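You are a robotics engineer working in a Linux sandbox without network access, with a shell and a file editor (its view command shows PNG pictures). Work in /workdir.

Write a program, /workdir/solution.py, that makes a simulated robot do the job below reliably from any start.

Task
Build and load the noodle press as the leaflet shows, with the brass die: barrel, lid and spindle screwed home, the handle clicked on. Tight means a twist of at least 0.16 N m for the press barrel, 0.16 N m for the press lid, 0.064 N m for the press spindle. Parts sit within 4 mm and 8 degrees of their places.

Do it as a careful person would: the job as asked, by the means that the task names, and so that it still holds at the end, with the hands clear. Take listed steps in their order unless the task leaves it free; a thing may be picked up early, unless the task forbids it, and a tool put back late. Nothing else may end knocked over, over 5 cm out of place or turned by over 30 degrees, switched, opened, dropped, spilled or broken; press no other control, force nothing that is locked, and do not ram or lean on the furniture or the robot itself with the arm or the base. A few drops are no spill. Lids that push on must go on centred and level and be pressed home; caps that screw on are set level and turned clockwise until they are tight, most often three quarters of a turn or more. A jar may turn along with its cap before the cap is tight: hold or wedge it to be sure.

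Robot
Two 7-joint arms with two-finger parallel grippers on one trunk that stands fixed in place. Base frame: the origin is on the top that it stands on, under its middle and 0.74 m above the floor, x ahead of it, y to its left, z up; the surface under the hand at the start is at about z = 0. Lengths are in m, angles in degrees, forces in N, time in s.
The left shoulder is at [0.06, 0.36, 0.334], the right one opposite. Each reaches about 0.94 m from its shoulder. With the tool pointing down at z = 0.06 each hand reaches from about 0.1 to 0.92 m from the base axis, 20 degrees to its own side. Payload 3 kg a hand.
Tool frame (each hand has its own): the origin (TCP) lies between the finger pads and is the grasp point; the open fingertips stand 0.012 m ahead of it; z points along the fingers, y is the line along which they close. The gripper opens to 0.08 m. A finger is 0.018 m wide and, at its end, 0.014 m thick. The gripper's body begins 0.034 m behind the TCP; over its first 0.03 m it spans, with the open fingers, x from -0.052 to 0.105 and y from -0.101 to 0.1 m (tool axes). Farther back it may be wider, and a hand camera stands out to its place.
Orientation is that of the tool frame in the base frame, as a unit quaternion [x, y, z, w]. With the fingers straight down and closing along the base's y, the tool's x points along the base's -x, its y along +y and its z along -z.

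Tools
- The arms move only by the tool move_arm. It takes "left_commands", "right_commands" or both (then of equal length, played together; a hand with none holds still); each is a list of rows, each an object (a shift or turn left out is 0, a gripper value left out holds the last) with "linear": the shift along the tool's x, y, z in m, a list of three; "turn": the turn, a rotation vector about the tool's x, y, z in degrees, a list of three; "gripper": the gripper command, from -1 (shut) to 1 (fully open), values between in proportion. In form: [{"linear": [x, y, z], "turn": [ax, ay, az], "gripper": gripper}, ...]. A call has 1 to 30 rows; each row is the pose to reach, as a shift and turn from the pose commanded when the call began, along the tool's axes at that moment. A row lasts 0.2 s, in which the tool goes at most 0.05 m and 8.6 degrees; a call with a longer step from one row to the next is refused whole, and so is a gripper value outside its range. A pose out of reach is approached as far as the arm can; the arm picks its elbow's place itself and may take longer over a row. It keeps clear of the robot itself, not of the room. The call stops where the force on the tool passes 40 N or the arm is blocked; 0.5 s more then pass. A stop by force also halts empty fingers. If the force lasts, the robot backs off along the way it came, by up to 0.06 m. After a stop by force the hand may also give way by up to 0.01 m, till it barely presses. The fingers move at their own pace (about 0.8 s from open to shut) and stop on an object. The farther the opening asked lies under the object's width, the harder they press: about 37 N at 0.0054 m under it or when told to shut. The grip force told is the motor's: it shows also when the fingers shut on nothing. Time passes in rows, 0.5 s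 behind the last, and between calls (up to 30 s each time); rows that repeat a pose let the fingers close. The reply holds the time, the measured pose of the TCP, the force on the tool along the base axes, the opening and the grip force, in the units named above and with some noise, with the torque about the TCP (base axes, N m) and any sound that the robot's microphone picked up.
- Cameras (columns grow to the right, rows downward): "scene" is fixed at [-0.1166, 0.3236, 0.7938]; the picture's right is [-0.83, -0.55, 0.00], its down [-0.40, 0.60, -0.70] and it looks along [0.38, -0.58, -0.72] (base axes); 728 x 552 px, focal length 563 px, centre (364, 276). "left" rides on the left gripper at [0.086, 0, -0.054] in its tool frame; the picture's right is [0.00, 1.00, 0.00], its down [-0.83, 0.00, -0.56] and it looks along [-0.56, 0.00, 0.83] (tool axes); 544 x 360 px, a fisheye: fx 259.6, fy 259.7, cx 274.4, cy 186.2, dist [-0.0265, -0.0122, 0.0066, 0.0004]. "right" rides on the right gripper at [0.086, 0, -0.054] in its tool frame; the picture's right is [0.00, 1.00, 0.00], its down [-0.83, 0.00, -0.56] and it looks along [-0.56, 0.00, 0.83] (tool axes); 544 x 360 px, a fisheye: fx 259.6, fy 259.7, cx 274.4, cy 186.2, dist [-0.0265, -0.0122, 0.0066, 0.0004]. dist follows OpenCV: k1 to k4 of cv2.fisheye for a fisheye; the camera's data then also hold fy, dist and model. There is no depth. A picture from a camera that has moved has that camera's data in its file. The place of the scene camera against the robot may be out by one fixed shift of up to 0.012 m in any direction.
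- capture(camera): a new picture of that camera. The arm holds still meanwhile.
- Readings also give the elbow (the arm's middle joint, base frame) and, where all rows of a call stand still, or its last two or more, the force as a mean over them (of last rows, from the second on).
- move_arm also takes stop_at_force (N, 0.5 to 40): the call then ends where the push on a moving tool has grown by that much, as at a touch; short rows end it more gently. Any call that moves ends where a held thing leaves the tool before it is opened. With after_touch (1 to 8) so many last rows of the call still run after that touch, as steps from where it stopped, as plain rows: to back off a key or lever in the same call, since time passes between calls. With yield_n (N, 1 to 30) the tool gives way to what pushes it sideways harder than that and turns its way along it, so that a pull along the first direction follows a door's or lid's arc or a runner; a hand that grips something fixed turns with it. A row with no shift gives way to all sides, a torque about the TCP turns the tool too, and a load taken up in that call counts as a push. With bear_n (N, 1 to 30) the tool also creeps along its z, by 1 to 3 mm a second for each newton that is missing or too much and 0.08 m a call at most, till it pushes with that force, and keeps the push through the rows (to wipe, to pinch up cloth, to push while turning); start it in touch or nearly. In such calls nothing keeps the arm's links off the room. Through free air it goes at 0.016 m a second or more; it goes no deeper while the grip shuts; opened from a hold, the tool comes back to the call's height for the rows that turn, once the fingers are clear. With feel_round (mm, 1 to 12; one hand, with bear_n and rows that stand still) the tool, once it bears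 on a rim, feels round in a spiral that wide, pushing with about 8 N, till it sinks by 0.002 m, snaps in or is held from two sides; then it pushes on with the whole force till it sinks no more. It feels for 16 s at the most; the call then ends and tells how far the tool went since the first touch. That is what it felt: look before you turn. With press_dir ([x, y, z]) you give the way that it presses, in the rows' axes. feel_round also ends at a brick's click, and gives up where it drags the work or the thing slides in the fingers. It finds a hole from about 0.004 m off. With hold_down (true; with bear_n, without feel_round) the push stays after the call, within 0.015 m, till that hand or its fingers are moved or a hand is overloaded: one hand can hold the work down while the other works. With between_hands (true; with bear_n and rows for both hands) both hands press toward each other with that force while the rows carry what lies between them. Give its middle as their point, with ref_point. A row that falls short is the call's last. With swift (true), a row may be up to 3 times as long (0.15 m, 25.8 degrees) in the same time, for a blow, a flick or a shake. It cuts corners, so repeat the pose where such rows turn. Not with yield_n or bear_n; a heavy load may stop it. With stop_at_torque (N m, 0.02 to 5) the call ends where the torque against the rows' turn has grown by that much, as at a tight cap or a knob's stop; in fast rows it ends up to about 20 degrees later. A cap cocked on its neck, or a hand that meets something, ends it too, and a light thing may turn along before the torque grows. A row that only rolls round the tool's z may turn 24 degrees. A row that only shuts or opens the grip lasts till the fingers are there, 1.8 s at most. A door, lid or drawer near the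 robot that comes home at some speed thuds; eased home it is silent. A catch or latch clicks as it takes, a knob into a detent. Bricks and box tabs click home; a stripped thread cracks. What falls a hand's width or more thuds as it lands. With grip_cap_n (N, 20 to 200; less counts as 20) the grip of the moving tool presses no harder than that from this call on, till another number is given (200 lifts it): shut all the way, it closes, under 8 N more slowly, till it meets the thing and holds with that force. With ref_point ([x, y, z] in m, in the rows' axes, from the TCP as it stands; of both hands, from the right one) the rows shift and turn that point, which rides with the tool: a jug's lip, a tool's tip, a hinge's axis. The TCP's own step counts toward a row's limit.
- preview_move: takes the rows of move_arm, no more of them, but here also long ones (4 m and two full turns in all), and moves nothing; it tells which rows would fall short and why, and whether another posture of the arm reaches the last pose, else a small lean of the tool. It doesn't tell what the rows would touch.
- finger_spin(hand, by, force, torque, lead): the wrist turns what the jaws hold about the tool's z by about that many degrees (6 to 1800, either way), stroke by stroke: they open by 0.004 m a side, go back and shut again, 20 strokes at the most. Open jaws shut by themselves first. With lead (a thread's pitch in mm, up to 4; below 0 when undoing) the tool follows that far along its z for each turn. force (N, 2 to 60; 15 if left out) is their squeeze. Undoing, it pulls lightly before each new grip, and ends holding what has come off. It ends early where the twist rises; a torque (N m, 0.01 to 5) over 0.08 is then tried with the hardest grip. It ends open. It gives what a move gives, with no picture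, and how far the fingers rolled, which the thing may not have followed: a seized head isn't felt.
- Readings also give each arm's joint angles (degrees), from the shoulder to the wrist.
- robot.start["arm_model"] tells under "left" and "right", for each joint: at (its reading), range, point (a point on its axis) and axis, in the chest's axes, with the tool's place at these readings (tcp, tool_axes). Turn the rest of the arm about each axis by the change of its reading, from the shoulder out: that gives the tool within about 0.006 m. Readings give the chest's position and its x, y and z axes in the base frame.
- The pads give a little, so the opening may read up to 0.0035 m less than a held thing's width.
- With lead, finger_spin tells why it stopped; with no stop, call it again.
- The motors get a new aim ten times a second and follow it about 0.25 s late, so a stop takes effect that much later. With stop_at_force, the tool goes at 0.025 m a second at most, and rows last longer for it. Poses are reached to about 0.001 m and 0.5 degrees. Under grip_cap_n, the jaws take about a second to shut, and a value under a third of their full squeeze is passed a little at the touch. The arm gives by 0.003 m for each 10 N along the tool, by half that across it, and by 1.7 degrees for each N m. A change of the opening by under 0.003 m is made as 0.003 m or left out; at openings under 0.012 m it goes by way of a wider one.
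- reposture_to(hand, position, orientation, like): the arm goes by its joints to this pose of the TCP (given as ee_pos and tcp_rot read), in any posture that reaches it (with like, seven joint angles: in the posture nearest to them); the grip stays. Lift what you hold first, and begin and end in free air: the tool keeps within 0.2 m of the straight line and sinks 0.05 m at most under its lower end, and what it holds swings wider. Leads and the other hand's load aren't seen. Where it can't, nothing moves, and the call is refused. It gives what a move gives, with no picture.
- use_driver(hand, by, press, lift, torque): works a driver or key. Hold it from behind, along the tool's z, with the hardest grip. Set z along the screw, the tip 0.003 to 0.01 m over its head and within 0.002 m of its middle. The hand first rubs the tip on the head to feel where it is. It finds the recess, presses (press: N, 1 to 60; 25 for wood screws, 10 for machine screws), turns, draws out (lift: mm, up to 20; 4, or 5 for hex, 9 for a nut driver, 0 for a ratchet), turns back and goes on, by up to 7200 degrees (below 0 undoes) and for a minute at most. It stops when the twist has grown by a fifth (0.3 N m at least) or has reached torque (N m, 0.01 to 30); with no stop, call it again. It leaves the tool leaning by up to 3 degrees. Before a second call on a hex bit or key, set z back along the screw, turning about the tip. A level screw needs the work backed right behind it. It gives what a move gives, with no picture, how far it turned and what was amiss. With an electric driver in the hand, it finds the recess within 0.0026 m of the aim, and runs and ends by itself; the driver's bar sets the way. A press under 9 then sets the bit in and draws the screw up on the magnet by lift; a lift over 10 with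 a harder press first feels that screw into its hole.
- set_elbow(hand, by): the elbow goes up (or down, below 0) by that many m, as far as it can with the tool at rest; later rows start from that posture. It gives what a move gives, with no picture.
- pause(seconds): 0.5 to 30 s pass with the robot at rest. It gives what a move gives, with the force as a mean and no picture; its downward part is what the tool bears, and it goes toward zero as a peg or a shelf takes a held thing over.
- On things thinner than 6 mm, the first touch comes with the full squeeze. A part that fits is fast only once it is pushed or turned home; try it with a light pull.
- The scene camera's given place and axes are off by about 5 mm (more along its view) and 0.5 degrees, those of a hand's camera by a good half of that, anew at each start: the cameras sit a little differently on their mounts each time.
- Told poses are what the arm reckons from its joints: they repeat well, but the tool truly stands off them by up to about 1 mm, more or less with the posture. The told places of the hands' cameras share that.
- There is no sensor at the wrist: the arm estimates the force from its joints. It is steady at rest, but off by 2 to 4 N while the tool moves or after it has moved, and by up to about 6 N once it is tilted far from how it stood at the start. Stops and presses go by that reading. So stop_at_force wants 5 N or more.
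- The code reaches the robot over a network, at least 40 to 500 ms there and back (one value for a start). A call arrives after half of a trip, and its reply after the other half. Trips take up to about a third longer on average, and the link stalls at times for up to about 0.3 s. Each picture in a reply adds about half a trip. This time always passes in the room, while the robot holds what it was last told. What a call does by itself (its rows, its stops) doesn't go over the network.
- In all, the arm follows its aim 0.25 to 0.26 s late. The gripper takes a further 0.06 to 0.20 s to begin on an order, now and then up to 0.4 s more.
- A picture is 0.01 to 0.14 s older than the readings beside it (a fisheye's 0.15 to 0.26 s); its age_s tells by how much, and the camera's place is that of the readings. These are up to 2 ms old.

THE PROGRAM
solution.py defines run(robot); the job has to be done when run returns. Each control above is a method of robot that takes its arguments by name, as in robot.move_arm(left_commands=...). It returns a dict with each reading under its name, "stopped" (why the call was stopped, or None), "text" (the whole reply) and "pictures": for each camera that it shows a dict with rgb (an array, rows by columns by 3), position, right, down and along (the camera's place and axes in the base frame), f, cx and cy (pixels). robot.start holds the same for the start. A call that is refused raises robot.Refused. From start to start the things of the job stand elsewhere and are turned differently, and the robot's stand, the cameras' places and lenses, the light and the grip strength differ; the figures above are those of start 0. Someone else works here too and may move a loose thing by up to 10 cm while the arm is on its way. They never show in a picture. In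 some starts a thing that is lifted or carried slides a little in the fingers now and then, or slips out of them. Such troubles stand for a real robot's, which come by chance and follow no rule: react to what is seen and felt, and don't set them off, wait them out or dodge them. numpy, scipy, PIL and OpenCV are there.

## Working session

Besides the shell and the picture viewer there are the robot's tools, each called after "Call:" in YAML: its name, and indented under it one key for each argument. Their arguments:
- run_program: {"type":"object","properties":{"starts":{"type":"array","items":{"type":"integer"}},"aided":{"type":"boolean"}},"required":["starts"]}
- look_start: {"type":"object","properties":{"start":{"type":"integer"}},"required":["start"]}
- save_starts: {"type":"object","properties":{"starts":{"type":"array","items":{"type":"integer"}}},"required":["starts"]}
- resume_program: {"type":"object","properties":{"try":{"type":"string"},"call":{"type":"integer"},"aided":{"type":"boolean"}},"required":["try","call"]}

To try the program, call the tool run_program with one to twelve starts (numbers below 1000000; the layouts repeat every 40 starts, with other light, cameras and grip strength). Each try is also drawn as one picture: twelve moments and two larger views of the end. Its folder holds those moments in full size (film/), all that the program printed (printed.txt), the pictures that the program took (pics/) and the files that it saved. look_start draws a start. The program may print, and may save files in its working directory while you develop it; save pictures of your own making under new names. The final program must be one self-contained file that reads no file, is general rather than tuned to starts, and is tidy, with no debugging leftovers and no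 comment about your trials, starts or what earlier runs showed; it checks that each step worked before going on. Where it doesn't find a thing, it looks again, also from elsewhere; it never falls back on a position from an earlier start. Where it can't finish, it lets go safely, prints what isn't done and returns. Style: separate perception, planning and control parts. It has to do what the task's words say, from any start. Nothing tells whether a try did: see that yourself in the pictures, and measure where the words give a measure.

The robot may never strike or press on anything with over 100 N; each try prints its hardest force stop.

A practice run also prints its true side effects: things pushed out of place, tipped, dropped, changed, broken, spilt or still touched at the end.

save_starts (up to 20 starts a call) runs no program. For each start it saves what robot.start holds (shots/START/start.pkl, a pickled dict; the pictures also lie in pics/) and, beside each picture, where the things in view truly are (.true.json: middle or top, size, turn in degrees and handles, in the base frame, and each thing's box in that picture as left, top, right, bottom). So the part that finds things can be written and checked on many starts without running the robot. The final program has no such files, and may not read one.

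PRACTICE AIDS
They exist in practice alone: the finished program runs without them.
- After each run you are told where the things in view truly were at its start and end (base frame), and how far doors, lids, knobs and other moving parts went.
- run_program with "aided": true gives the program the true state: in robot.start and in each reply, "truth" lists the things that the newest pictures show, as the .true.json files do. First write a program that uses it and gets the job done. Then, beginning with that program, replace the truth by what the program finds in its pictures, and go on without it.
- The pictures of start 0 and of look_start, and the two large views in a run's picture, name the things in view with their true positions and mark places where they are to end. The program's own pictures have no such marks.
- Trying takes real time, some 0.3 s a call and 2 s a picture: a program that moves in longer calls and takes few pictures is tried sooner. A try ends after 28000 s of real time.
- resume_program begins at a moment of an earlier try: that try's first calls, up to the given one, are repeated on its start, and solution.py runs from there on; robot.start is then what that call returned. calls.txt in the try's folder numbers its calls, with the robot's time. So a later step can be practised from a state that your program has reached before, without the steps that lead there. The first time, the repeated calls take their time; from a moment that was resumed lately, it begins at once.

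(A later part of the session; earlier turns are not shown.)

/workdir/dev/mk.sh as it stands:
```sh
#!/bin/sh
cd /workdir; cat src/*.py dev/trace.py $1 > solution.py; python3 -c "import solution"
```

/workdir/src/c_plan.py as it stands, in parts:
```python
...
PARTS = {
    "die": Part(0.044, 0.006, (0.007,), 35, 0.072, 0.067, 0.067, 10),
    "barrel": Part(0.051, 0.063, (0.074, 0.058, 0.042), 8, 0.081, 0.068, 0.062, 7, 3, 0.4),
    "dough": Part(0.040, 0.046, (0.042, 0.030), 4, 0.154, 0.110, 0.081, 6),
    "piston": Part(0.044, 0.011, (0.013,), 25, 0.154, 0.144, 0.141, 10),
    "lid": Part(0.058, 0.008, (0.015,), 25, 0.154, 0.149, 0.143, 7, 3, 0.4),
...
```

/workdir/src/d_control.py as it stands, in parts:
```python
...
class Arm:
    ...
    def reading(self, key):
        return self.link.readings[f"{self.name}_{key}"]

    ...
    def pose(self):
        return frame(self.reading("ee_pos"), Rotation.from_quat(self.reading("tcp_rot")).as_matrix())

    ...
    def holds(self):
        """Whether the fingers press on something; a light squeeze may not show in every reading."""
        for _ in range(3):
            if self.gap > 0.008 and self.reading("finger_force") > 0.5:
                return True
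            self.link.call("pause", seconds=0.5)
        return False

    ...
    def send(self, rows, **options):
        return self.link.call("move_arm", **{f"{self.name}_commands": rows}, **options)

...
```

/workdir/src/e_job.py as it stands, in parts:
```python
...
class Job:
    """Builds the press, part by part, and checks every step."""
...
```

View /workdir/v/a.png

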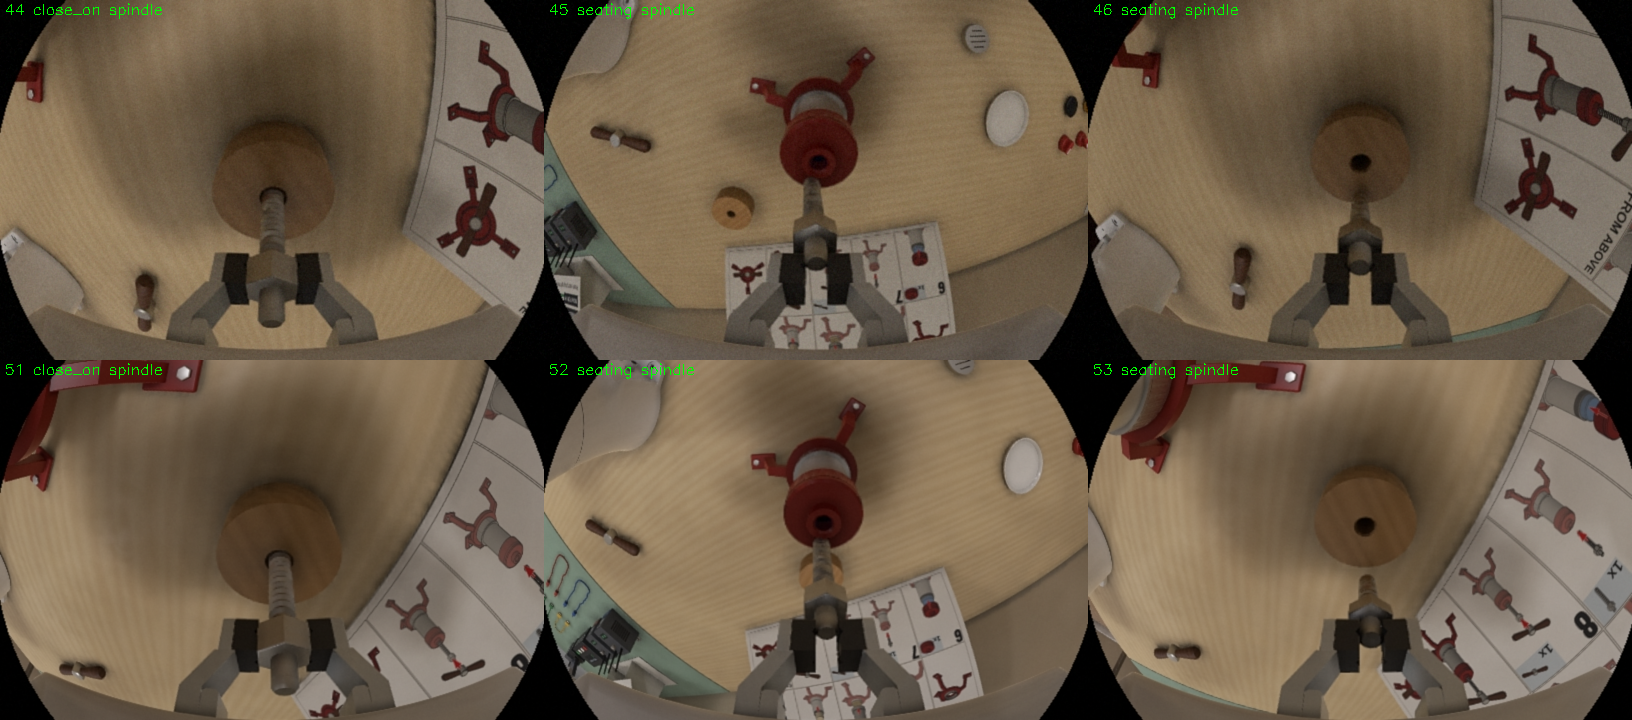

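```bash
cd /workdir && cat src/a_base.py
```

```text
"""Build and load the noodle press: die, barrel, dough, piston, lid, spindle, handle.

The file has five parts: geometry and shapes, perception (hand cameras only), planning,
control, and the job itself.  Lengths are in metres and angles in degrees.  A pose is a
4 x 4 matrix.  A part's pose has its origin in the middle of its underside and z along its axis.
"""
from copy import copy
from dataclasses import dataclass, replace
from functools import cache, cached_property

import cv2
import numpy as np
from scipy import ndimage
from scipy.optimize import least_squares
from scipy.spatial.transform import Rotation

# =============================================================================================
# Geometry and shapes
# =============================================================================================

X, Y, UP = np.eye(3)


def unit(v):
    return v / np.maximum(np.linalg.norm(v, axis=-1, keepdims=True), 1e-12)


def turn(axis, degrees):
    return Rotation.from_rotvec(np.radians(degrees) * np.asarray(axis, float)).as_matrix()


def frame(position=(0, 0, 0), axes=None):
    pose = np.eye(4)
    pose[:3, 3] = position
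    if axes is not None:
        pose[:3, :3] = axes
    return pose


def shifted(pose, offset):
    moved = np.array(pose)
    moved[..., :3, 3] += offset
    return moved


def apply(pose, points):
    """Points of a frame (or of each of a stack of frames) in the frame's parent."""
    return np.asarray(points) @ np.swapaxes(pose[..., :3, :3], -1, -2) + (
        pose[:3, 3] if pose.ndim == 2 else pose[..., None, :3, 3])


def heading(v):
    return np.degrees(np.arctan2(v[..., 1], v[..., 0]))


def level(degrees):
    """The horizontal unit vector with this heading."""
    return np.array([np.cos(np.radians(degrees)), np.sin(np.radians(degrees)), 0.0])


def wrap(degrees, period=360.0):
    return (degrees + period / 2) % period - period / 2


def tilt_of(pose):
    return float(np.degrees(np.arccos(np.clip(pose[2, 2], -1, 1))))


def angle_between(a, b):
    return float(np.degrees(Rotation.from_matrix(a[:3, :3].T @ b[:3, :3]).magnitude()))


def distance(a, b):
    return float(np.linalg.norm(a[:3, 3] - b[:3, 3]))


def alike(a, b, metres, degrees):
    return distance(a, b) < metres and angle_between(a, b) < degrees


def hand_axes(yaw, lean=0.0):
    """Fingers down, camera looking toward `yaw`; `lean` swings the fingertips that way too."""
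    return turn(UP, yaw) @ turn(Y, -lean) @ np.diag([-1.0, 1.0, -1.0])


@dataclass(frozen=True)
class Cone:
    """A solid of revolution between two points, with a radius at each."""
    start: tuple
    end: tuple
    start_radius: float
    end_radius: float

    def placed(self, pose):
        return Cone(tuple(apply(pose, self.start)), tuple(apply(pose, self.end)),
                    self.start_radius, self.end_radius)

    def padded(self, margin):
        axis = unit(np.subtract(self.end, self.start))
        return Cone(tuple(self.start - margin * axis), tuple(self.end + margin * axis),
                    self.start_radius + margin, self.end_radius + margin)

    def clearance(self, points):
        """Roughly the signed distance of points from the surface."""
        span = np.subtract(self.end, self.start)
        length = np.linalg.norm(span)
        offset = points - self.start
        along = offset @ (span / length)
        across = np.sqrt(np.maximum(np.einsum("...i,...i", offset, offset) - along ** 2, 0))
        radius = np.interp(along, (0, length), (self.start_radius, self.end_radius))
        side, face = across - radius, np.abs(along - length / 2) - length / 2
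        outside = np.hypot(np.maximum(side, 0), np.maximum(face, 0))
        return outside + np.minimum(np.maximum(side, face), 0)

    def cross_axes(self):
        axis = unit(np.subtract(self.end, self.start))
        first = unit(np.cross(axis, UP if abs(axis[2]) < 0.9 else X))
        return axis, first, np.cross(axis, first)

    def surface(self, rings=3, around=12):
        _, first, second = self.cross_axes()
        t = np.linspace(0, 1, rings)[:, None, None]
        phi = np.linspace(0, 2 * np.pi, around, endpoint=False)[None, :, None]
        middle = (1 - t) * np.array(self.start) + t * np.array(self.end)
        radius = (1 - t) * self.start_radius + t * self.end_radius
        return (middle + radius * (np.cos(phi) * first + np.sin(phi) * second)).reshape(-1, 3)


def drum(radius, bottom, top, top_radius=None, at=(0, 0)):
    return Cone((*at, bottom), (*at, top), radius, top_radius or radius)


def ring(radius, height, at=(0, 0)):
    """A circle, from its radius and height in millimetres."""
    return drum(radius / 1000, height / 1000 - 0.0001, height / 1000, at=at)


def lathe(*profile):
    """The cones of a turned part, from its profile: pairs of radius and height in millimetres."""
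    return tuple(drum(r0 / 1000, z0 / 1000, z1 / 1000, r1 / 1000)
                 for (r0, z0), (r1, z1) in zip(profile, profile[1:]) if z1 > z0)


LEGS = (0, 120, 240)


def stand_legs():
    cones = []
    for leg in LEGS:
        hip, knee, ankle = (tuple(r * level(leg) + z * UP)
                            for r, z in ((0.036, 0.056), (0.058, 0.049), (0.071, 0.004)))
        cones += [Cone(hip, knee, 0.007, 0.007), Cone(knee, ankle, 0.007, 0.007),
                  drum(0.017, 0, 0.005, at=0.078 * level(leg)[:2])]
    return tuple(cones)


def handle_grips():
    cones = []
    for way in (1, -1):
        root, swell, end = ((way * x, 0, 0.0125) for x in (0.012, 0.067, 0.074))
        cones += [Cone(root, swell, 0.007, 0.011), Cone(swell, end, 0.011, 0.0075)]
    return tuple(cones)


def hexagonal(radius, bottom, top):
    """The edges of a hexagonal prism, as thin rods; two of its corners lie on the x axis."""
    corners = [[tuple(radius * level(angle) + height * UP) for angle in range(0, 420, 60)]
               for height in (bottom, top)]
    pairs = [pair for row in corners for pair in zip(row, row[1:])] + list(zip(*corners))[:6]
    return tuple(Cone(a, b, 0.0001, 0.0001) for a, b in pairs)


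@dataclass(frozen=True)
class Kind:
    """What is known beforehand of a kind of thing."""
    colour: str
    solids: tuple         # a few cones that enclose it
    edges: tuple = ()     # the cones whose rims and flanks show in a picture, if not its solids
    plain: tuple = ()     # the cones that show its colour, if not its solids
    core: tuple = ()      # cones that hide what is behind them, but have no edges of their own
    hollow: Cone = None   # the space inside it that can be looked into
    rests: tuple = (0,)   # the angles about its x axis at which it can rest, the likeliest first
    period: int = 0       # the turn about its axis after which it looks the same; 0 if it is round
    least: float = 0.08   # the lowest score at which it counts as seen
    lookalike: float = 0.17   # the score that other things may reach which merely resemble it

    @property
    def height(self):
        return max(cone.end[2] for cone in self.solids)


KINDS = {
    "stand": Kind(
        "red", lathe((40, 55), (40, 63), (26, 63), (26, 72)) + stand_legs(),
        edges=(*lathe((39.7, 54.7), (39.7, 62.7)), ring(25.8, 72.2),
               *(ring(3.8, 7.5, 0.086 * level(leg)[:2]) for leg in LEGS)),
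        plain=stand_legs(), period=120),
    "saucer": Kind("steel", lathe((40, 0), (50, 13)), edges=(ring(50, 13),)),
    "block": Kind("beech", lathe((35, 0), (35, 30))),
    "die": Kind(
        "brass", lathe((22, 0), (22, 14)), edges=lathe((21, 0), (22, 1), (22, 13), (21, 14)),
        plain=lathe((7, 12), (7, 14)), rests=(0, 90), lookalike=0.33),
    "barrel": Kind(
        "steel", lathe((29, 0), (29, 19), (25.5, 19), (25.5, 92)),
        edges=(*lathe((29, 0), (29, 19), (25.6, 19), (25.6, 91), (24.6, 92)),
               ring(22.8, 92), ring(20.8, 20), ring(26, 0.1)),
        hollow=drum(0.0228, 0.019, 0.1), rests=(92.7, 0, 180), least=0.15),
    "dough": Kind("cream", lathe((20, 0), (20, 60)), edges=lathe((20, 0.5), (20, 58.5)),
                  rests=(0, 90)),
    "piston": Kind(
        "blue", lathe((22, 0), (22, 24)),
        edges=lathe((19.8, 0), (21.8, 2), (21.8, 23), (20.8, 24)), rests=(0, 90)),
    "lid": Kind(
        "red", lathe((29, 0), (29, 27), (12, 27), (12, 37)),
        edges=(*lathe((28, 0), (29, 1), (29, 25.5), (27, 27.5), (12, 27.5), (12, 37)),
               ring(5.9, 37), ring(26, 0.1)),
        rests=(0, 90, 180)),
    "spindle": Kind(
        "steel", lathe((6, 0), (6, 72), (10.5, 72), (10.5, 86), (5, 86), (5, 100)),
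        edges=(*lathe((5.8, 0), (5.8, 72)), *hexagonal(0.0115, 0.072, 0.086),
               *lathe((5, 86), (5, 99), (4, 100))),
        plain=lathe((6, 40), (6, 84), (10, 84), (10, 86), (5, 86), (5, 100)),
        core=lathe((10.3, 72.5), (10.3, 85.5)), rests=(86.7,), period=60, lookalike=0.2),
    "handle": Kind(
        "walnut", lathe((13, 0), (13, 23)) + handle_grips(),
        edges=(*lathe((13, 0), (13, 21), (11, 23)), ring(5.5, 0.1), *handle_grips()),
        plain=handle_grips(), rests=(0, 90, 180), period=180),
}


def box_points(xs, ys, zs):
    return np.stack(np.meshgrid(xs, ys, zs), -1).reshape(-1, 3)


FINGERTIP = 0.012


def finger_bodies(opening):
    """The corners of the convex pieces of both fingers, in the tool's frame."""
    pad = box_points((-0.009, 0.009), (0.0, 0.014), (FINGERTIP, -0.008))
    shank = np.vstack([box_points((-0.010, 0.010), (0.003, 0.017), (-0.004,)),
                       box_points((-0.011, 0.011), (0.014, 0.028), (-0.016, -0.034))])
    return [(body + opening / 2 * Y) * (1, side, 1) for body in (pad, shank) for side in (1, -1)]


def cones_of(name, pose):
    return [cone.placed(pose) for cone in KINDS[name].solids]


@cache
def surface_of(name):
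    return np.vstack([cone.surface(around=24) for cone in KINDS[name].solids])


def middle_of(name, pose):
    return apply(pose, KINDS[name].height / 2 * UP)


def foot_of(name, pose):
    """The point just over the table under a thing's middle, as a list of one."""
    return np.array([[*middle_of(name, pose)[:2], 0.003]])


def on_table(name, axes, place):
    """The pose of a thing with these axes that touches the table with its middle over `place`."""
    pose = frame(axes=axes)
    lowest = apply(pose, surface_of(name))[:, 2].min()
    return shifted(pose, (*(place[:2] - middle_of(name, pose)[:2]), -lowest))


def resting(name, rest, yaw=0.0, place=(0.0, 0.0)):
    return on_table(name, turn(UP, yaw) @ turn(X, rest), place)


class Trouble(Exception):
    """A step did not work out; the message says how."""
```

```bash
cd /workdir && cat src/b2_find.py | sed -n '/^class Finder/,$p'; grep -l "soft 0.0336" runs/*/trace.txt; grep -h "hanging.*gap 0.00" runs/*/trace.txt | wc -l
```

```text
class Finder:
    """Finds the things of the job in views, given what the scene already holds."""

    def __init__(self, scene):
        self.scene = scene

    def others(self, name, near=None):
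        """The solids of the other things, or only of those that stand near a place."""
        cones = self.scene.cones(other for other in self.scene.things if other != name)
        return [cone for cone in cones
                if near is None or np.linalg.norm((cone.start - near)[:2]) < 0.15]

    def settle(self, name, pose, views, reach=0.008):
        """Fit a thing that rests near `pose`, sliding and turning it where it lies."""
        middle = middle_of(name, pose)
        views = sorted((view for view in views if sample(view.free, view.project(middle[None]))[0]),
                       key=lambda view: np.linalg.norm(view.camera[:3, 3] - middle))[:4]
        if not views:
            return Sighting(pose)
        swing = 9 if abs(pose[2, 2]) < 0.9 or KINDS[name].period else 0
        swing = 30 if name == "spindle" and pose[2, 2] > 0.9 else swing
        pose, support = refine(name, pose, views, [reach * X, reach * Y], [swing * UP] * (swing > 0),
                               middle, self.others(name, middle))
        return Sighting(pose, support, *likeness_of(name, pose, views, self.others(name)))

    def find(self, name, chart, expected=None):
        """The best sighting of a thing anywhere on the chart, however it lies."""
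        kind = KINDS[name]
        hidden = self.scene.cones(other for other in self.scene.things
                                  if other != name and KINDS[other].colour == kind.colour)
        guesses = [(pose, 1.0 if rest == kind.rests[0] else 0.85)
                   for rest in kind.rests for pose in chart.candidates(name, rest, hidden)]
        carrier, height = CARRIERS.get(name, (None, 0))
        if carrier in self.scene.things:
            seat = frame(self.scene.things[carrier][:3, 3] + height * UP)
            guesses = [(shifted(pose, height * UP * (distance(pose, seat) < 0.05)), 0.8 * odds)
                       for pose, odds in guesses] + [(seat, 1.1)]
        if expected is not None:
            guesses.append((expected, 1.1))
        sightings = [self.weigh(name, self.settle(name, pose, chart.views), odds)
                     for pose, odds in guesses]
        if name == "barrel":
            sightings += self.comb(name, sightings, chart.views)
        best = max(sightings, key=lambda sighting: sighting.score, default=Sighting(np.eye(4)))
        rivals = [best, replace(self.settle(name, best.pose, chart.views, 0.004), odds=best.odds)]
        if 180 in kind.rests and abs(best.pose[2, 2]) > 0.9:
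            flipped = on_table(name, best.pose[:3, :3] @ turn(X, 180), middle_of(name, best.pose))
            rivals.append(replace(self.settle(name, flipped, chart.views), odds=0.85 * best.odds))
        return max(rivals, key=lambda sighting: sighting.score)

    def comb(self, name, sightings, views):
        """Colour can mislead on a shiny part: around doubtful sightings, try it at every heading."""
        places = []
        for sighting in sorted(sightings, key=lambda sighting: -sighting.score):
            place = middle_of(name, sighting.pose)
            if not 0.05 < sighting.score < 0.3:
                break
            if all(np.linalg.norm((place - other)[:2]) > 0.015 for other in places):
                places.append(place)
        poses = [resting(name, KINDS[name].rests[0], yaw, place)
                 for place in places[:3] for yaw in range(0, 360, 18)]
        return [self.weigh(name, self.settle(name, pose, views, 0.015), 1.0) for pose in poses]

    def weigh(self, name, sighting, odds):
        """Lower the odds of a sighting at the table's outskirts, where something else stands, and
        where it may be a lookalike because the table is not known to have been bare there."""
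        foot, clutter = foot_of(name, sighting.pose), self.scene.clutter
        carrier = CARRIERS.get(name, (None,))[0]
        others = self.scene.cones(other for other in self.scene.things if other not in (name, carrier))
        if foot[0, 0] > 0.64 or abs(foot[0, 1]) > 0.67:
            odds *= 0.4
        if (any(cone.clearance(foot) < 0 for cone in self.scene.fixed + others)
                or clutter and clutter.bulky(foot)):
            odds *= 0.15
        bare = clutter and clutter.clearance(foot) > 0
        if not bare and odds * sighting.score < KINDS[name].lookalike:
            odds *= 0.15
        return replace(sighting, odds=odds)

    def gripped(self, name, pose, view):
        """Fit a part that the fingers have just closed on; it still rests where it did."""
        across = unit(np.cross(view.tool[:3, 1], UP))
        return Sighting(*refine(name, pose, [view], [0.005 * across],
                                others=self.others(name, pose[:3, 3])))

    def slide(self, name, in_hand, before, now):
        """A part's pose in the tool's frame in a later view; it may have slid and swung between
        the pads since the view `before`, which shows it at `in_hand`."""
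        def moved(values):
            return frame((0.01 * values[0], 0, 0.01 * values[1]), turn(Y, 14 * values[2])) @ in_hand

        later, back = copy(before), before.tool @ np.linalg.inv(now.tool)
        later.tone, later.tint = now.tone, now.tint
        others = self.others(name, before.tool[:3, 3]) + [
            cone.placed(back) for cone in self.others(name, now.tool[:3, 3])]
        mirrors = KINDS[name].colour == "steel"
        earlier, edges = (Edges(view, name, before.tool @ in_hand, reach, others, not mirrors)
                          for view, reach in ((before, 2.5), (later, 40)))
        edges.offsets -= earlier.offsets[:, :1]
        edges.weights *= np.sqrt(earlier.weights[:, :1])
        near, far = (align([edges], lambda values: edges.shifts(before.tool @ moved(values)),
                           np.zeros(3), reluctance) for reluctance in (None, 0.15))
        values, support = far if far[1] > 1.25 * near[1] else near
        return Sighting(moved(values), support)

    def hanging(self, name, pose, view):
        """Fit the angle at which a long part hangs from the fingers."""
        _, closing, _, tcp = view.tool[:3].T
        return Sighting(*refine(name, pose, [view], [], [4 * closing, 2 * np.cross(closing, UP)], tcp))

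    def on_press(self, name, pose, views):
        """Fit a part that sits on the press: how high and how it is turned, and from several
        views also how far off centre and tilted."""
        below = self.scene.cones(other for other in self.scene.press if other != name)
        several = len(views) > 1
        shifts = [0.008 * UP] + [0.006 * X, 0.006 * Y] * several
        turns = [30 * UP] if KINDS[name].period else [8 * X, 8 * Y] * several
        pose, support = refine(name, pose, views, shifts, turns, others=below)
        return Sighting(pose, support, likeness_of(name, pose, views, below)[0])

    def leaning(self, name, view):
        """Fit the tilt of a tall part whose foot sits on the press."""
        below = self.scene.cones(other for other in self.scene.press if other != name)
        return Sighting(*refine(name, self.scene.things[name], [view], [0.004 * UP], [8 * X, 8 * Y],
                                others=below))

    def loaded(self, view):
        """Whether the barrel's mouth shows pale dough, not the dark glow of the die."""
        mouth = ring(15, 1000 * KINDS["barrel"].height).placed(self.scene.things["barrel"])
        tint = view.tint[view.cover(bodies([mouth])) > 0]
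        return np.maximum(likeness(tint, "cream"), likeness(tint, "steel")).mean() > 0.4
runs/047_start58/trace.txt
4
```

```bash
cd /workdir && cat src/b1_view.py
```

```text
# =============================================================================================
# Perception
# =============================================================================================

# A colour is a stretch of the plane of tints (see View.tint): its two ends and its half width.
COLOURS = {
    "wood": ((-0.035, 0.07), (0.025, -0.05), 0.05),
    "red": ((0.35, 0.22), (1.15, 0.10), 0.20),
    "blue": ((-0.30, 0.50), (-0.65, 0.85), 0.16),
    "brass": ((0.12, -0.42), (0.18, -0.95), 0.12),
    "steel": ((-0.05, 0.11), (-0.13, 0.26), 0.055),
    "cream": ((-0.045, 0.065), (-0.065, 0.11), 0.035),
    "walnut": ((0.08, 0.16), (0.26, -0.12), 0.07),
    "beech": ((0.085, -0.04), (0.16, -0.23), 0.045),
}
SHADE_CAST = np.array([-0.075, 0.14], np.float32)


def likeness(tint, colour):
    """From 0 to 1, how well these tints suit the named colour."""
    start, end, width = (np.array(value, np.float32) for value in COLOURS[colour])
    offset, span = tint - start, end - start
    along = np.clip(offset @ span / (span @ span), 0, 1)
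    miss = np.linalg.norm(offset - along[..., None] * span, axis=-1)
    return np.clip(2 - 1.5 * miss / width, 0, 1)


class Eye:
    """What has been learnt about one hand camera: its true mounting, and its colour cast."""

    def __init__(self):
        self.mount = np.eye(4)
        self.wood = np.zeros(2, np.float32)


class View:
    """One picture of a hand camera."""

    def __init__(self, picture, eye, tool, gap):
        axes = np.stack([picture["right"], picture["down"], picture["along"]], axis=1)
        self.told = frame(picture["position"], Rotation.from_matrix(axes).as_matrix())
        self.eye, self.tool, self.gap = eye, tool, gap
        self.focal = np.array([picture["f"], picture["fy"]])
        self.centre = np.array([picture["cx"], picture["cy"]])
        self.lens = np.append(picture["dist"][::-1], 1.0)
        rgb = cv2.GaussianBlur(picture["rgb"].astype(np.float32), (0, 0), 0.7)
        self.chroma = np.log((rgb[..., ::2] + 6) / (rgb[..., 1:2] + 6))
        self.light = np.log(rgb.mean(axis=2) + 6)
        tone = np.log(rgb + 25)
        self.tone = np.dstack([tone.mean(axis=2), 2.5 * (tone[..., ::2] - tone[..., 1:2])])
        rows, columns = np.indices(self.light.shape)
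        self.field = np.float32(np.hypot(columns - self.centre[0], rows - self.centre[1])
                                < 0.99 * self.focal[0])
        self.free = self.field * (1 - self.hand_mask())

    @property
    def camera(self):
        return self.told @ self.eye.mount

    @cached_property
    def shine(self):
        """Log brightness, measured from that of the table's wood."""
        wood = (np.linalg.norm(self.chroma - self.eye.wood, axis=2) < 0.05) & (self.free > 0)
        return self.light - np.median(self.light[wood] if wood.any() else self.light)

    @cached_property
    def tint(self):
        """Log red/green and log blue/green, measured from the table's wood to take out the
        camera's colour cast, and without the warm cast that things have in the shade."""
        return self.chroma - self.eye.wood - np.clip(self.shine, -0.4, 0.4)[..., None] * SHADE_CAST

    def project(self, points, camera=None):
        camera = self.camera if camera is None else camera
        local = (points - camera[:3, 3]) @ camera[:3, :3]
        off_axis = np.hypot(local[..., :1], local[..., 1:2]) + 1e-12
        angle = np.minimum(np.arctan2(off_axis, local[..., 2:]), 1.5)
        bent = angle * np.polyval(self.lens, angle ** 2)
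        return self.centre + self.focal * bent * local[..., :2] / off_axis

    def cover(self, clouds, spare=0):
        """A mask of the pixels that convex bodies, given as clouds of points, take up."""
        mask = np.zeros(self.chroma.shape[:2], np.uint8)
        for cloud in clouds:
            hull = cv2.convexHull(self.project(cloud).round().astype(np.int32))
            cv2.fillConvexPoly(mask, hull, 1)
        return cv2.dilate(mask, np.ones((2 * spare + 1,) * 2, np.uint8))

    def hand_mask(self):
        bodies = [apply(self.tool, body) for body in finger_bodies(self.gap)]
        bodies += [apply(self.tool, box_points((-0.02, 0.021), (y, y + 0.02), (-0.033, -0.05)))
                   for y in np.arange(-0.1, 0.09, 0.02)]
        return self.cover(bodies, spare=3)

    def visible(self, points, pixels):
        """For each point, which of a row of pixels show it or its surroundings, not the hand."""
        local = apply(np.linalg.inv(self.tool), points)
        in_front = (local[:, :1] > 0.012) & (local[:, 2:] > -0.03)
        return np.where(in_front, sample(self.field, pixels), sample(self.free, pixels))


def sample(image, pixels):
    """The image's values at an array of pixel positions; 0 outside it."""
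    grid = pixels.reshape(-1, pixels.shape[-2], 2).astype(np.float32)
    return cv2.remap(image, grid, None, cv2.INTER_LINEAR).reshape(pixels.shape[:-1] + image.shape[2:])


def outline(cones, viewpoint):
    """Points on the rims and flanks of cones as seen from a viewpoint, and the way they run."""
    points, tangents, rims = [], [], set()
    for cone in cones:
        axis, first, second = cone.cross_axes()
        start, end = np.array(cone.start), np.array(cone.end)
        for middle, radius in ((cone.start, cone.start_radius), (cone.end, cone.end_radius)):
            if radius < 0.001 or (middle, radius) in rims:
                continue
            rims.add((middle, radius))
            phi = np.linspace(0, 2 * np.pi, max(12, int(radius * 2000)), endpoint=False)[:, None]
            spokes = np.cos(phi) * first + np.sin(phi) * second
            points.append(middle + radius * spokes)
            tangents.append(np.cross(axis, spokes))
        length, along = np.linalg.norm(end - start), (viewpoint - start) @ axis
        outward = viewpoint - start - along * axis
        radius = cone.start_radius + (cone.end_radius - cone.start_radius) * along / length
        if length > 0.005 and np.linalg.norm(outward) > abs(radius):
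            spread = np.degrees(np.arccos(radius / np.linalg.norm(outward)))
            shares = np.linspace(0, 1, int(length / 0.003) + 2)[1:-1, None]
            for spoke in (turn(axis, way * spread) @ unit(outward) for way in (1, -1)):
                foot, head = start + cone.start_radius * spoke, end + cone.end_radius * spoke
                points.append(foot + shares * (head - foot))
                tangents.append(np.tile(unit(head - foot), (len(shares), 1)))
    return np.vstack(points), np.vstack(tangents)


def in_sight(points, viewpoint, cones, hollow=None):
    """Which points no cone hides from the viewpoint; a hollow is cut out of the cones."""
    reach = np.array([0.3, 1, 2, 3.5, 5, 7, 10, 14, 19, 25, 32, 40, 50, 62, 70, 76, 92]) / 1000
    rays = points[:, None] + reach[:, None] * unit(viewpoint - points)[:, None]
    room = np.min([cone.clearance(rays) for cone in cones], axis=0)
    if hollow:
        room = np.maximum(room, -hollow.clearance(rays))
    return room.min(axis=1) > -0.0002


class Edges:
    """The edges that a view shows near the outline of a thing at a supposed pose."""

    def __init__(self, view, name, pose, reach, others=(), by_colour=True):
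        self.view, kind = view, KINDS[name]
        viewpoint = apply(np.linalg.inv(pose), view.camera[:3, 3])
        points, tangents = outline(kind.edges or kind.solids, viewpoint)
        pixels = view.project(apply(pose, points))
        along = unit(view.project(apply(pose, points + 1e-4 * tangents)) - pixels)
        seen = in_sight(points, viewpoint, (kind.edges or kind.solids) + kind.core, kind.hollow)
        if others:
            seen &= in_sight(apply(pose, points), view.camera[:3, 3], others)
        seen &= view.visible(apply(pose, points), pixels[:, None])[:, 0] > 0.99
        self.points, self.pixels, along = points[seen], pixels[seen], along[seen]
        self.normals = along[:, ::-1] * (1, -1)
        self.offsets = self.weights = np.zeros((0, 5))
        if seen.any():
            self.search(pose, along, reach, kind.colour if by_colour else None)

    def search(self, pose, along, reach, colour):
        """Note the strongest steps across the outline that have the colour, if any, on a side."""
        steps = np.arange(-np.ceil(reach) - 3, np.ceil(reach) + 3.1, 0.5)
        lines = self.pixels[:, None] + steps[:, None] * self.normals[:, None]
        strips = lines + np.array([-1.5, 0, 1.5])[:, None, None, None] * along[:, None]
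        tone = sample(self.view.tone, strips).mean(axis=0)
        tint = sample(self.view.tint, strips).mean(axis=0)
        own = likeness(tint, colour) if colour else np.ones(tint.shape[:-1])
        if colour == "walnut":
            own = np.maximum(own, likeness(tint, "steel"))
        free = self.view.visible(apply(pose, self.points), lines)
        slope = np.linalg.norm(tone[:, 4:] - tone[:, :-4], axis=-1)
        before, peak, after = slope[:, 2:-4], slope[:, 3:-3], slope[:, 4:-2]
        weights = peak ** 2 / (peak ** 2 + 0.09 ** 2) * ((peak > before) & (peak >= after))
        weights *= (0.15 + 0.85 * np.maximum(own[:, 10:], own[:, :-10])) * free[:, 5:-5]
        offsets = steps[5:-5] + 0.25 * (before - after) / np.minimum(before - 2 * peak + after, -1e-9)
        best = np.argsort(-weights, axis=1)[:, :5]
        self.offsets = np.take_along_axis(offsets, best, 1)
        self.weights = np.take_along_axis(weights, best, 1)

    def shifts(self, pose, mount=None):
        """How far each outline point moves across the outline if the thing is at `pose`."""
        camera = None if mount is None else self.view.told @ mount
        return np.sum((self.view.project(apply(pose, self.points), camera) - self.pixels)
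                      * self.normals, axis=1)


def align(edges, shifts_at, values, reluctance=None):
    """The unknowns, each about -1 to 1, that lay the outlines onto the edges.

    With a `reluctance` to go far, all their combinations are tried first; then the nearest edges
    pull.  Returns the unknowns and the share of the outline that lies on an edge.
    """
    offsets = np.vstack([each.offsets for each in edges])
    weights = np.vstack([each.weights for each in edges])
    count, blur = len(values), 2.0
    if len(offsets) < 12:
        return values, 0.0
    slopes = np.stack([shifts_at(values + 0.01 * way) - shifts_at(values) for way in np.eye(count)], 1) * 100
    if reluctance:
        ticks = np.linspace(-1, 1, int(min(3000 ** (1 / count), 25)) | 1)
        trials = np.stack(np.meshgrid(*[ticks] * count), -1).reshape(-1, count)
        blur = max(1.0, 0.6 * (ticks[1] - ticks[0]) * np.median(np.linalg.norm(slopes, axis=1)))
        bins = np.arange(-40, 41) * blur / 2
        pull = np.max(weights[..., None] * np.exp(-0.5 * ((offsets[..., None] - bins) / blur) ** 2), 1)
        index = np.clip(np.rint(trials @ slopes.T * 2 / blur).astype(int) + 40, 0, 80)
        scores = pull[np.arange(len(pull)), index].mean(axis=1)
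        values = trials[np.argmax(scores * (1 - reluctance * np.linalg.norm(trials, axis=1)))]
    rows = np.arange(len(offsets))
    for width in np.geomspace(blur, 0.8, 7):
        misses = offsets - shifts_at(values)[:, None]
        pulls = weights * np.exp(-0.5 * (misses / width) ** 2)
        best = np.argmax(pulls, axis=1)
        weighted = slopes.T * pulls[rows, best]
        values = values + np.linalg.solve(weighted @ slopes + 4 * np.eye(count),
                                          weighted @ misses[rows, best] - 4 * values)
    misses = offsets - shifts_at(values)[:, None]
    return values, float(np.max(weights * np.exp(-0.5 * (misses / 1.2) ** 2), axis=1).mean())


def refine(name, pose, views, shifts, turns=(), pivot=None, others=()):
    """Fit a thing's outline to views.  Returns its pose and the share of the outline found.

    It may move by up to each of the vectors `shifts`, and turn about `pivot` by up to each of
    the rotation vectors `turns`.
    """
    shifts, turns = np.reshape(shifts, (-1, 3)), np.reshape(turns, (-1, 3))
    pivot = pose[:3, 3] if pivot is None else pivot
    sweep = np.linalg.norm(shifts) + 0.001 * np.linalg.norm(turns)
    support = 0.0
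    for scale in (1.0, 0.3):
        def placed(values, start=pose):
            shift, rotation = np.split(scale * values, [len(shifts)])
            return frame(pivot + shift @ shifts, turn(rotation @ turns, 1)) @ frame(-pivot) @ start

        reaches = [scale * sweep * view.focal[0] / distance(view.camera, pose) for view in views]
        edges = [Edges(view, name, pose, 2 + min(reach, 30), others)
                 for view, reach in zip(views, reaches)]
        values, support = align(
            edges, lambda values: np.concatenate([each.shifts(placed(values)) for each in edges]),
            np.zeros(len(shifts) + len(turns)), reluctance=0.03)
        pose = placed(values)
    return pose, support


def calibrate(stand, views):
    """Find the cameras' true mountings from their views of the stand.

    Returns the stand's pose, and the share of its outline that was found.
    """
    eyes = list(dict.fromkeys(view.eye for view in views))

    def unknowns(values):
        mounts = {eye: frame(0.004 * own[:3], turn(own[3:], 0.6))
                  for eye, own in zip(eyes, values[3:].reshape(-1, 6))}
        return mounts, shifted(stand, (*0.01 * values[:2], 0)) @ frame(axes=turn(UP, 2 * values[2]))

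    def shifts_at(values):
        mounts, pose = unknowns(values)
        return np.concatenate([each.shifts(pose, mounts[each.view.eye]) for each in edges])

    poses = [refine("stand", stand, [view], 0.008 * view.camera[:3, :3].T)[0] for view in views]
    edges = [Edges(view, "stand", pose, 3) for view, pose in zip(views, poses)]
    values = least_squares(lambda values: np.append(shifts_at(values), 2 * values),
                           np.zeros(3 + 6 * len(eyes)), loss="soft_l1").x
    values, support = align(edges, shifts_at, values)
    mounts, pose = unknowns(values)
    for eye in eyes:
        eye.mount = mounts[eye]
    return pose, support
```

```bash
cd /workdir && cat > dev/x_soft.py <<'E'
def run(robot):
    J=_J['job']=Job(robot); arm=J.arms[1]
    if abs(J.arms[0].pose[2,3]-0.045)<0.03: arm=J.arms[0]
    print(arm.name,arm.pose[:3,3],arm.gap)
    width=PARTS['dough'].width
    def go(o):
        r=arm.send([{"gripper": float(np.clip(o / 0.04 - 1, -1, 1))}])
        print('ask %.5f gap %.4f force %.1f  %s'%(o,arm.gap,arm.reading('finger_force'),(r['stopped'] or '')[:50]))
    for opening in np.arange(width - 0.001, width - 0.006, -0.00025):
        go(width+0.006); go(opening)
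        if 0.001 < opening - arm.gap < 0.0028:
            go(arm.gap); h=arm.holds(); print('  holds',h,arm.gap,arm.reading('finger_force'))
            if h: break
E
dev/mk.sh dev/x_soft.py; grep -n "dough" src/c_plan.py | head; awk '/FIT dough/,/FIT piston/' runs/047_start58/trace.txt | grep -v reposture | cut -c1-150
```

```text
156:        height = PARTS[name].home if name == "dough" else pose[2, 3]
198:    "dough": Part(0.040, 0.046, (0.042, 0.030), 4, 0.154, 0.110, 0.081, 6),
 645.4 FIT dough
 645.4  plan dough left press lean 0->0 open 0.058 cost 1.7 cpu 0.6
 663.8  see 48 dough 0.56 True err [-0.1, 0.9, 0.0] tilt 0/0
 685.4    move_arm stopped in row 1 (left hand): the held thing left the tool; the commanded p  
 685.4   soft 0.0336 4.3
 697.7 DROP dough tilt 90 [500.0, -280.0, 121.8]
 702.5 TROUBLE the dough slipped out of the fingers
 702.5 RECOVER dough [0.502, -0.28, 0.121]
 723.4  see 51 saucer 0.03 False (not in view)
 723.4  see 51 dough 0.30 True err [-0.6, 0.4, 0.0] tilt 0/0
 723.4  plan dough right press lean 0->0 open 0.058 cost 1.5 cpu 0.4
 744.5  see 52 saucer 0.04 False (not in view)
 744.5  see 52 dough 0.36 True err [0.6, 0.8, 0.0] tilt 0/0
 765.8   soft 0.0366 1.2
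 773.8  slide 54 0.36 [0.9, 0.0, -0.4] 0.5 deg err [-0.4, 1.5, 0.9] tilt 1/0 (before err [-0.6, 2.2, 0.5] tilt 0/0)
 788.2   feel False to 0.1678 at [309.8, 141.2, 167.3] part z 0.1091 [0.2, 1.5, -1.5]
 791.3  loaded True
 791.3 FIT piston
```

Call:
resume_program:
  try: "050_start7"
  call: 176
  aided: true

```text
start 7: the program ran to its end; ended at 502 s after 25 calls; force stops 0; side effects: np dough broken; np dough is still touched; picture: runs/051_start7/film.png
truly, at the start (base frame, m): brass vermicelli die middle [0.386, 0.185, 0.007], turned 150.0 degrees; rice dough roll middle [0.432, 0.32, 0.034], turned 101.0 degrees; press piston middle [0.46, -0.081, 0.012], turned 78.0 degrees; press barrel middle [0.421, 0.085, 0.027], turned -123.0 degrees; press lid middle [0.182, 0.016, 0.019], turned -143.0 degrees; press spindle middle [0.364, -0.039, 0.056], turned -94.0 degrees; press handle middle [0.246, -0.138, 0.012], turned -47.0 degrees; leaflet middle [0.653, 0.163, 0.133], turned -88.0 degrees; spindle block middle [0.364, -0.039, 0.015], turned 86.0 degrees; dough saucer middle [0.432, 0.32, 0.007], turned 101.0 degrees; steel ribbon die middle [0.26, 0.38, 0.007], turned -90.0 degrees
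truly, at the end (base frame, m): brass vermicelli die middle [0.31, 0.14, 0.074], turned -150.0 degrees; rice dough roll middle [0.433, 0.316, 0.034], turned 87.0 degrees; press piston middle [0.46, -0.081, 0.012], turned 78.0 degrees; press barrel middle [0.31, 0.14, 0.108], turned -44.0 degrees; press lid middle [0.182, 0.016, 0.019], turned -143.0 degrees; press spindle middle [0.364, -0.039, 0.056], turned -94.0 degrees; press handle middle [0.246, -0.138, 0.012], turned -47.0 degrees; dough saucer middle [0.433, 0.32, 0.007], turned 101.0 degrees; steel ribbon die middle [0.26, 0.38, 0.007], turned -90.0 degrees; leaflet middle [0.653, 0.163, 0.133], turned -88.0 degrees; gas knob middle [0.475, 0.63, 0.014], turned -135.0 degrees; inner cap middle [0.39, 0.635, 0.007], turned -90.0 degrees; spindle block middle [0.364, -0.039, 0.015], turned 86.0 degrees; gas knob middle [0.475, 0.705, 0.014], turned -55.0 degrees; brass inner crown middle [0.39, 0.715, 0.01], turned -90.0 degrees
right [0.432  0.3204 0.0615] 0.0576
ask 0.04600 gap 0.0456 force 0.0  
ask 0.03900 gap 0.0389 force 0.5  
ask 0.04600 gap 0.0458 force 0.1  
ask 0.03875 gap 0.0389 force 0.7  
ask 0.04600 gap 0.0461 force 0.1  
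ask 0.03850 gap 0.0382 force 0.7  stopped in row 1 (right hand): the held thing left
ask 0.04600 gap 0.0463 force 0.1  
ask 0.03825 gap 0.0384 force 0.7  
ask 0.04600 gap 0.0466 force 0.1  
ask 0.03800 gap 0.0372 force 1.4  stopped in row 1 (right hand): the held thing left
ask 0.04600 gap 0.0463 force 0.0  
ask 0.03775 gap 0.0377 force 0.9  stopped in row 1 (right hand): the held thing left
ask 0.04600 gap 0.0456 force 0.1  
ask 0.03750 gap 0.0374 force 0.1  stopped in row 1 (right hand): the held thing left
ask 0.04600 gap 0.0463 force 0.0  
ask 0.03725 gap 0.0374 force 0.3  
ask 0.04600 gap 0.0466 force 0.0  
ask 0.03700 gap 0.0367 force 1.1  stopped in row 1 (right hand): the held thing left
ask 0.04600 gap 0.0456 force 0.1  
ask 0.03675 gap 0.0370 force 0.4  
ask 0.04600 gap 0.0458 force 0.0  
ask 0.03650 gap 0.0365 force 0.0  
ask 0.04600 gap 0.0456 force 0.1  
ask 0.03625 gap 0.0343 force 1.9  
ask 0.03430 gap 0.0346 force 0.8  
  holds True 0.0346 0.8
```

```bash
cd /workdir && cat > dev/x_soft.py <<'E'
def run(robot):
    J=_J['job']=Job(robot); arm=J.arms[1]
    if abs(J.arms[0].pose[2,3]-0.045)<0.03: arm=J.arms[0]
    print(arm.name,arm.pose[:3,3],arm.gap,np.round(arm.pose[:3,1],2))
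    width=PARTS['dough'].width
    def go(o):
        r=arm.send([{"gripper": float(np.clip(o / 0.04 - 1, -1, 1))}])
        t=[t for t in robot.capture(camera=arm.name)['truth'] if 'roll' in t['name']]
        print('ask %.5f gap %.4f force %.1f  %s'%(o,arm.gap,arm.reading('finger_force'),(r['stopped'] or '')[27:50]),[(k,v) for k,v in t[0].items() if k in('centre','yaw','tilt','size')] if t else '')
        return t
    print(go(width+0.006))
    for opening in np.arange(width - 0.001, width - 0.0026, -0.00025):
        go(opening);go(width+0.006)
E
dev/mk.sh dev/x_soft.py
```

```text
(no output)
```

Call:
resume_program:
  try: "050_start7"
  call: 176
  aided: true

```text
start 7: the program ran to its end; ended at 493 s after 30 calls; force stops 0; side effects: none; picture: runs/052_start7/film.png
truly, at the start (base frame, m): brass vermicelli die middle [0.386, 0.185, 0.007], turned 150.0 degrees; rice dough roll middle [0.432, 0.32, 0.034], turned 101.0 degrees; press piston middle [0.46, -0.081, 0.012], turned 78.0 degrees; press barrel middle [0.421, 0.085, 0.027], turned -123.0 degrees; press lid middle [0.182, 0.016, 0.019], turned -143.0 degrees; press spindle middle [0.364, -0.039, 0.056], turned -94.0 degrees; press handle middle [0.246, -0.138, 0.012], turned -47.0 degrees; leaflet middle [0.653, 0.163, 0.133], turned -88.0 degrees; spindle block middle [0.364, -0.039, 0.015], turned 86.0 degrees; dough saucer middle [0.432, 0.32, 0.007], turned 101.0 degrees; steel ribbon die middle [0.26, 0.38, 0.007], turned -90.0 degrees
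truly, at the end (base frame, m): rice dough roll middle [0.433, 0.316, 0.034], turned 87.0 degrees; press barrel middle [0.31, 0.14, 0.108], turned -44.0 degrees; press lid middle [0.182, 0.016, 0.019], turned -143.0 degrees; press spindle middle [0.364, -0.039, 0.056], turned -94.0 degrees; press handle middle [0.246, -0.138, 0.012], turned -47.0 degrees; dough saucer middle [0.433, 0.32, 0.007], turned 101.0 degrees; steel ribbon die middle [0.26, 0.38, 0.007], turned -90.0 degrees; leaflet middle [0.653, 0.163, 0.133], turned -88.0 degrees; gas knob middle [0.475, 0.63, 0.014], turned -135.0 degrees; inner cap middle [0.39, 0.635, 0.007], turned -90.0 degrees; spindle block middle [0.364, -0.039, 0.015], turned 86.0 degrees; gas knob middle [0.475, 0.705, 0.014], turned -55.0 degrees; brass inner crown middle [0.39, 0.715, 0.01], turned -90.0 degrees
right [0.432  0.3204 0.0615] 0.0576 [-0.96 -0.26  0.01]
ask 0.04600 gap 0.0456 force 0.0   [('centre', [0.432, 0.32, 0.034]), ('size', [0.041, 0.041, 0.06]), ('yaw', 101.0), ('tilt', 0)]
[{'name': 'rice dough roll', 'centre': [0.432, 0.32, 0.034], 'size': [0.041, 0.041, 0.06], 'yaw': 101.0, 'tilt': 0, 'foot_top_z': [0.004, 0.064]}]
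ask 0.03900 gap 0.0389 force 0.4   [('centre', [0.432, 0.32, 0.034]), ('size', [0.041, 0.041, 0.06]), ('yaw', 101.0), ('tilt', 0)]
ask 0.04600 gap 0.0458 force 0.0   [('centre', [0.432, 0.32, 0.034]), ('size', [0.041, 0.041, 0.06]), ('yaw', 101.0), ('tilt', 0)]
ask 0.03875 gap 0.0348 force 19.4   [('centre', [0.433, 0.317, 0.034]), ('size', [0.041, 0.041, 0.06]), ('yaw', 89.0), ('tilt', 0)]
ask 0.04600 gap 0.0456 force 0.0   [('centre', [0.433, 0.317, 0.034]), ('size', [0.041, 0.041, 0.06]), ('yaw', 89.0), ('tilt', 0)]
ask 0.03850 gap 0.0386 force 0.1   [('centre', [0.433, 0.317, 0.034]), ('size', [0.041, 0.041, 0.06]), ('yaw', 89.0), ('tilt', 0)]
ask 0.04600 gap 0.0456 force 0.0   [('centre', [0.433, 0.317, 0.034]), ('size', [0.041, 0.041, 0.06]), ('yaw', 89.0), ('tilt', 0)]
ask 0.03825 gap 0.0379 force 0.2   [('centre', [0.433, 0.317, 0.034]), ('size', [0.041, 0.041, 0.06]), ('yaw', 89.0), ('tilt', 0)]
ask 0.04600 gap 0.0458 force 0.0   [('centre', [0.433, 0.317, 0.034]), ('size', [0.041, 0.041, 0.06]), ('yaw', 89.0), ('tilt', 0)]
ask 0.03800 gap 0.0379 force 0.6   [('centre', [0.433, 0.317, 0.034]), ('size', [0.041, 0.041, 0.06]), ('yaw', 89.0), ('tilt', 0)]
ask 0.04600 gap 0.0458 force 0.0   [('centre', [0.433, 0.317, 0.034]), ('size', [0.041, 0.041, 0.06]), ('yaw', 89.0), ('tilt', 0)]
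ask 0.03775 gap 0.0379 force 0.2   [('centre', [0.433, 0.316, 0.034]), ('size', [0.041, 0.041, 0.06]), ('yaw', 87.0), ('tilt', 0)]
ask 0.04600 gap 0.0461 force 0.1   [('centre', [0.433, 0.316, 0.034]), ('size', [0.041, 0.041, 0.06]), ('yaw', 87.0), ('tilt', 0)]
ask 0.03750 gap 0.0372 force 0.4   [('centre', [0.433, 0.316, 0.034]), ('size', [0.041, 0.041, 0.06]), ('yaw', 87.0), ('tilt', 0)]
ask 0.04600 gap 0.0463 force 0.0   [('centre', [0.433, 0.316, 0.034]), ('size', [0.041, 0.041, 0.06]), ('yaw', 87.0), ('tilt', 0)]
```

```bash
cd /workdir && ls dev; grep -l "grip_cap" -r runs/*/solution.py dev 2>/dev/null | head -20; for f in runs/00[5-9]*/printed.txt runs/01[0-9]*/printed.txt; do echo "$f $(wc -l < $f) $(head -c 100 $f | head -1)"; done | head -40
```

```text
base0.py
c1.py
c2.py
c3.py
c4.py
collect1.py
ed.py
env.py
fit0.py
kin.py
lay.py
lib.py
logs.py
mk.sh
p1.py
p2.py
p3.py
p4.py
p5.py
p6.py
q1.py
q10.py
q11.py
q12.py
q13.py
q14.py
q15.py
q16.py
q17.py
q2.py
q3.py
q4.py
q5.py
q6.py
q7.py
q8.py
q9.py
r1.py
r10.py
r11.py
r11.sh
r2.py
r3.py
r4.py
r5.py
r6.py
r7.py
r8.py
r9.py
reg.py
rig.py
s1.py
s2.py
s3.py
s4.py
show.py
sum.sh
t1.py
t2.py
t3.py
t4.py
t5.py
tr.sh
trace.py
vt.py
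x_drop.py
x_probe.py
x_soft.py
runs/012_start0/solution.py
runs/013_start0/solution.py
runs/014_start0/solution.py
runs/015_start0/solution.py
runs/016_start0/solution.py
runs/017_start0/solution.py
runs/018_start0/solution.py
runs/019_start0/solution.py
runs/020_start0/solution.py
runs/005_start0/printed.txt 30  left t 55.6 [0.3666, -0.062, 0.1503] [-93.7, 0.3, -0.2] F [0.6, -0.5, 0.7] M [-0.04, -0.13, 0.1] ga
runs/006_start0/printed.txt 76  left t 117.0 [0.4258, -0.0412, 0.1303] [-59.7, 0.4, -0.1] F [1.7, 0.8, -0.3] M [-0.16, 0.1, 0.12] g
runs/007_start0/printed.txt 67 grip left t 234.6 [0.3108, -0.1593, 0.1391] [-176.0, 0.2, 0.0] F [-1.1, -0.4, 0.0] M [-0.13, -0.06, 
runs/008_start0/printed.txt 19 0.039 0.0389 0.1 0.0392 0.5
runs/009_start0/printed.txt 19 one 3mm [(40.0, 37.0, 37.0), (40.0, 37.0, 37.0), (40.0, 37.0, 37.0), (40.0, 37.0, 37.0), (40.0, 37.0
runs/010_start0/printed.txt 26 grip left t 447.2 [0.1401, -0.1084, 0.0271] [179.9, 0.2, -0.2] F [-2.0, -2.7, -1.1] M [0.2, -0.27, -
runs/011_start10/printed.txt 27 left [50, -10, 0, 110, 0, 80, -45] -> [49.0, -9.8, 0.9, 109.8, 0.1, 80.1, -44.9] [0.3861, -0.0289, 0
runs/012_start0/printed.txt 9 Traceback (most recent call last):
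runs/013_start0/printed.txt 43 park right t 442.5 [-0.049, -0.9277, 0.3586] [-35.1, -2.9, -0.7] F [0.7, 0.1, -0.2] M [0.03, 0.17, -
runs/014_start0/printed.txt 13  left t 498.8 [0.2248, -0.3308, 0.0199] [-164.7, 0.0, -0.3] F [0.0, -1.2, 0.1] M [0.07, -0.08, 0.05]
runs/015_start0/printed.txt 23  left t 582.2 [0.353, -0.299, 0.0849] [-148.2, 0.2, -0.3] F [1.0, -1.3, -0.4] M [0.03, -0.02, 0.05] 
runs/016_start0/printed.txt 18 grip left t 590.6 [0.3536, -0.2994, 0.1397] [-148.2, 0.2, -0.3] F [-0.1, -1.5, 0.5] M [0.19, -0.1, -
runs/017_start0/printed.txt 16 grip left t 590.6 [0.3527, -0.299, 0.1401] [-148.2, 0.2, -0.3] F [0.3, -1.4, 0.6] M [0.08, 0.06, -0.
runs/018_start0/printed.txt 32  left t 696.5 [0.4073, -0.3422, 0.3124] [-176.9, 0.1, 0.1] F [-0.4, -1.2, 0.1] M [0.08, -0.16, 0.09]
runs/019_start0/printed.txt 36  left t 695.3 [0.3489, 0.3002, 0.3612] [-150.0, 0.2, 0.1] F [0.0, -1.1, 0.2] M [0.14, -0.11, 0.18] g
```

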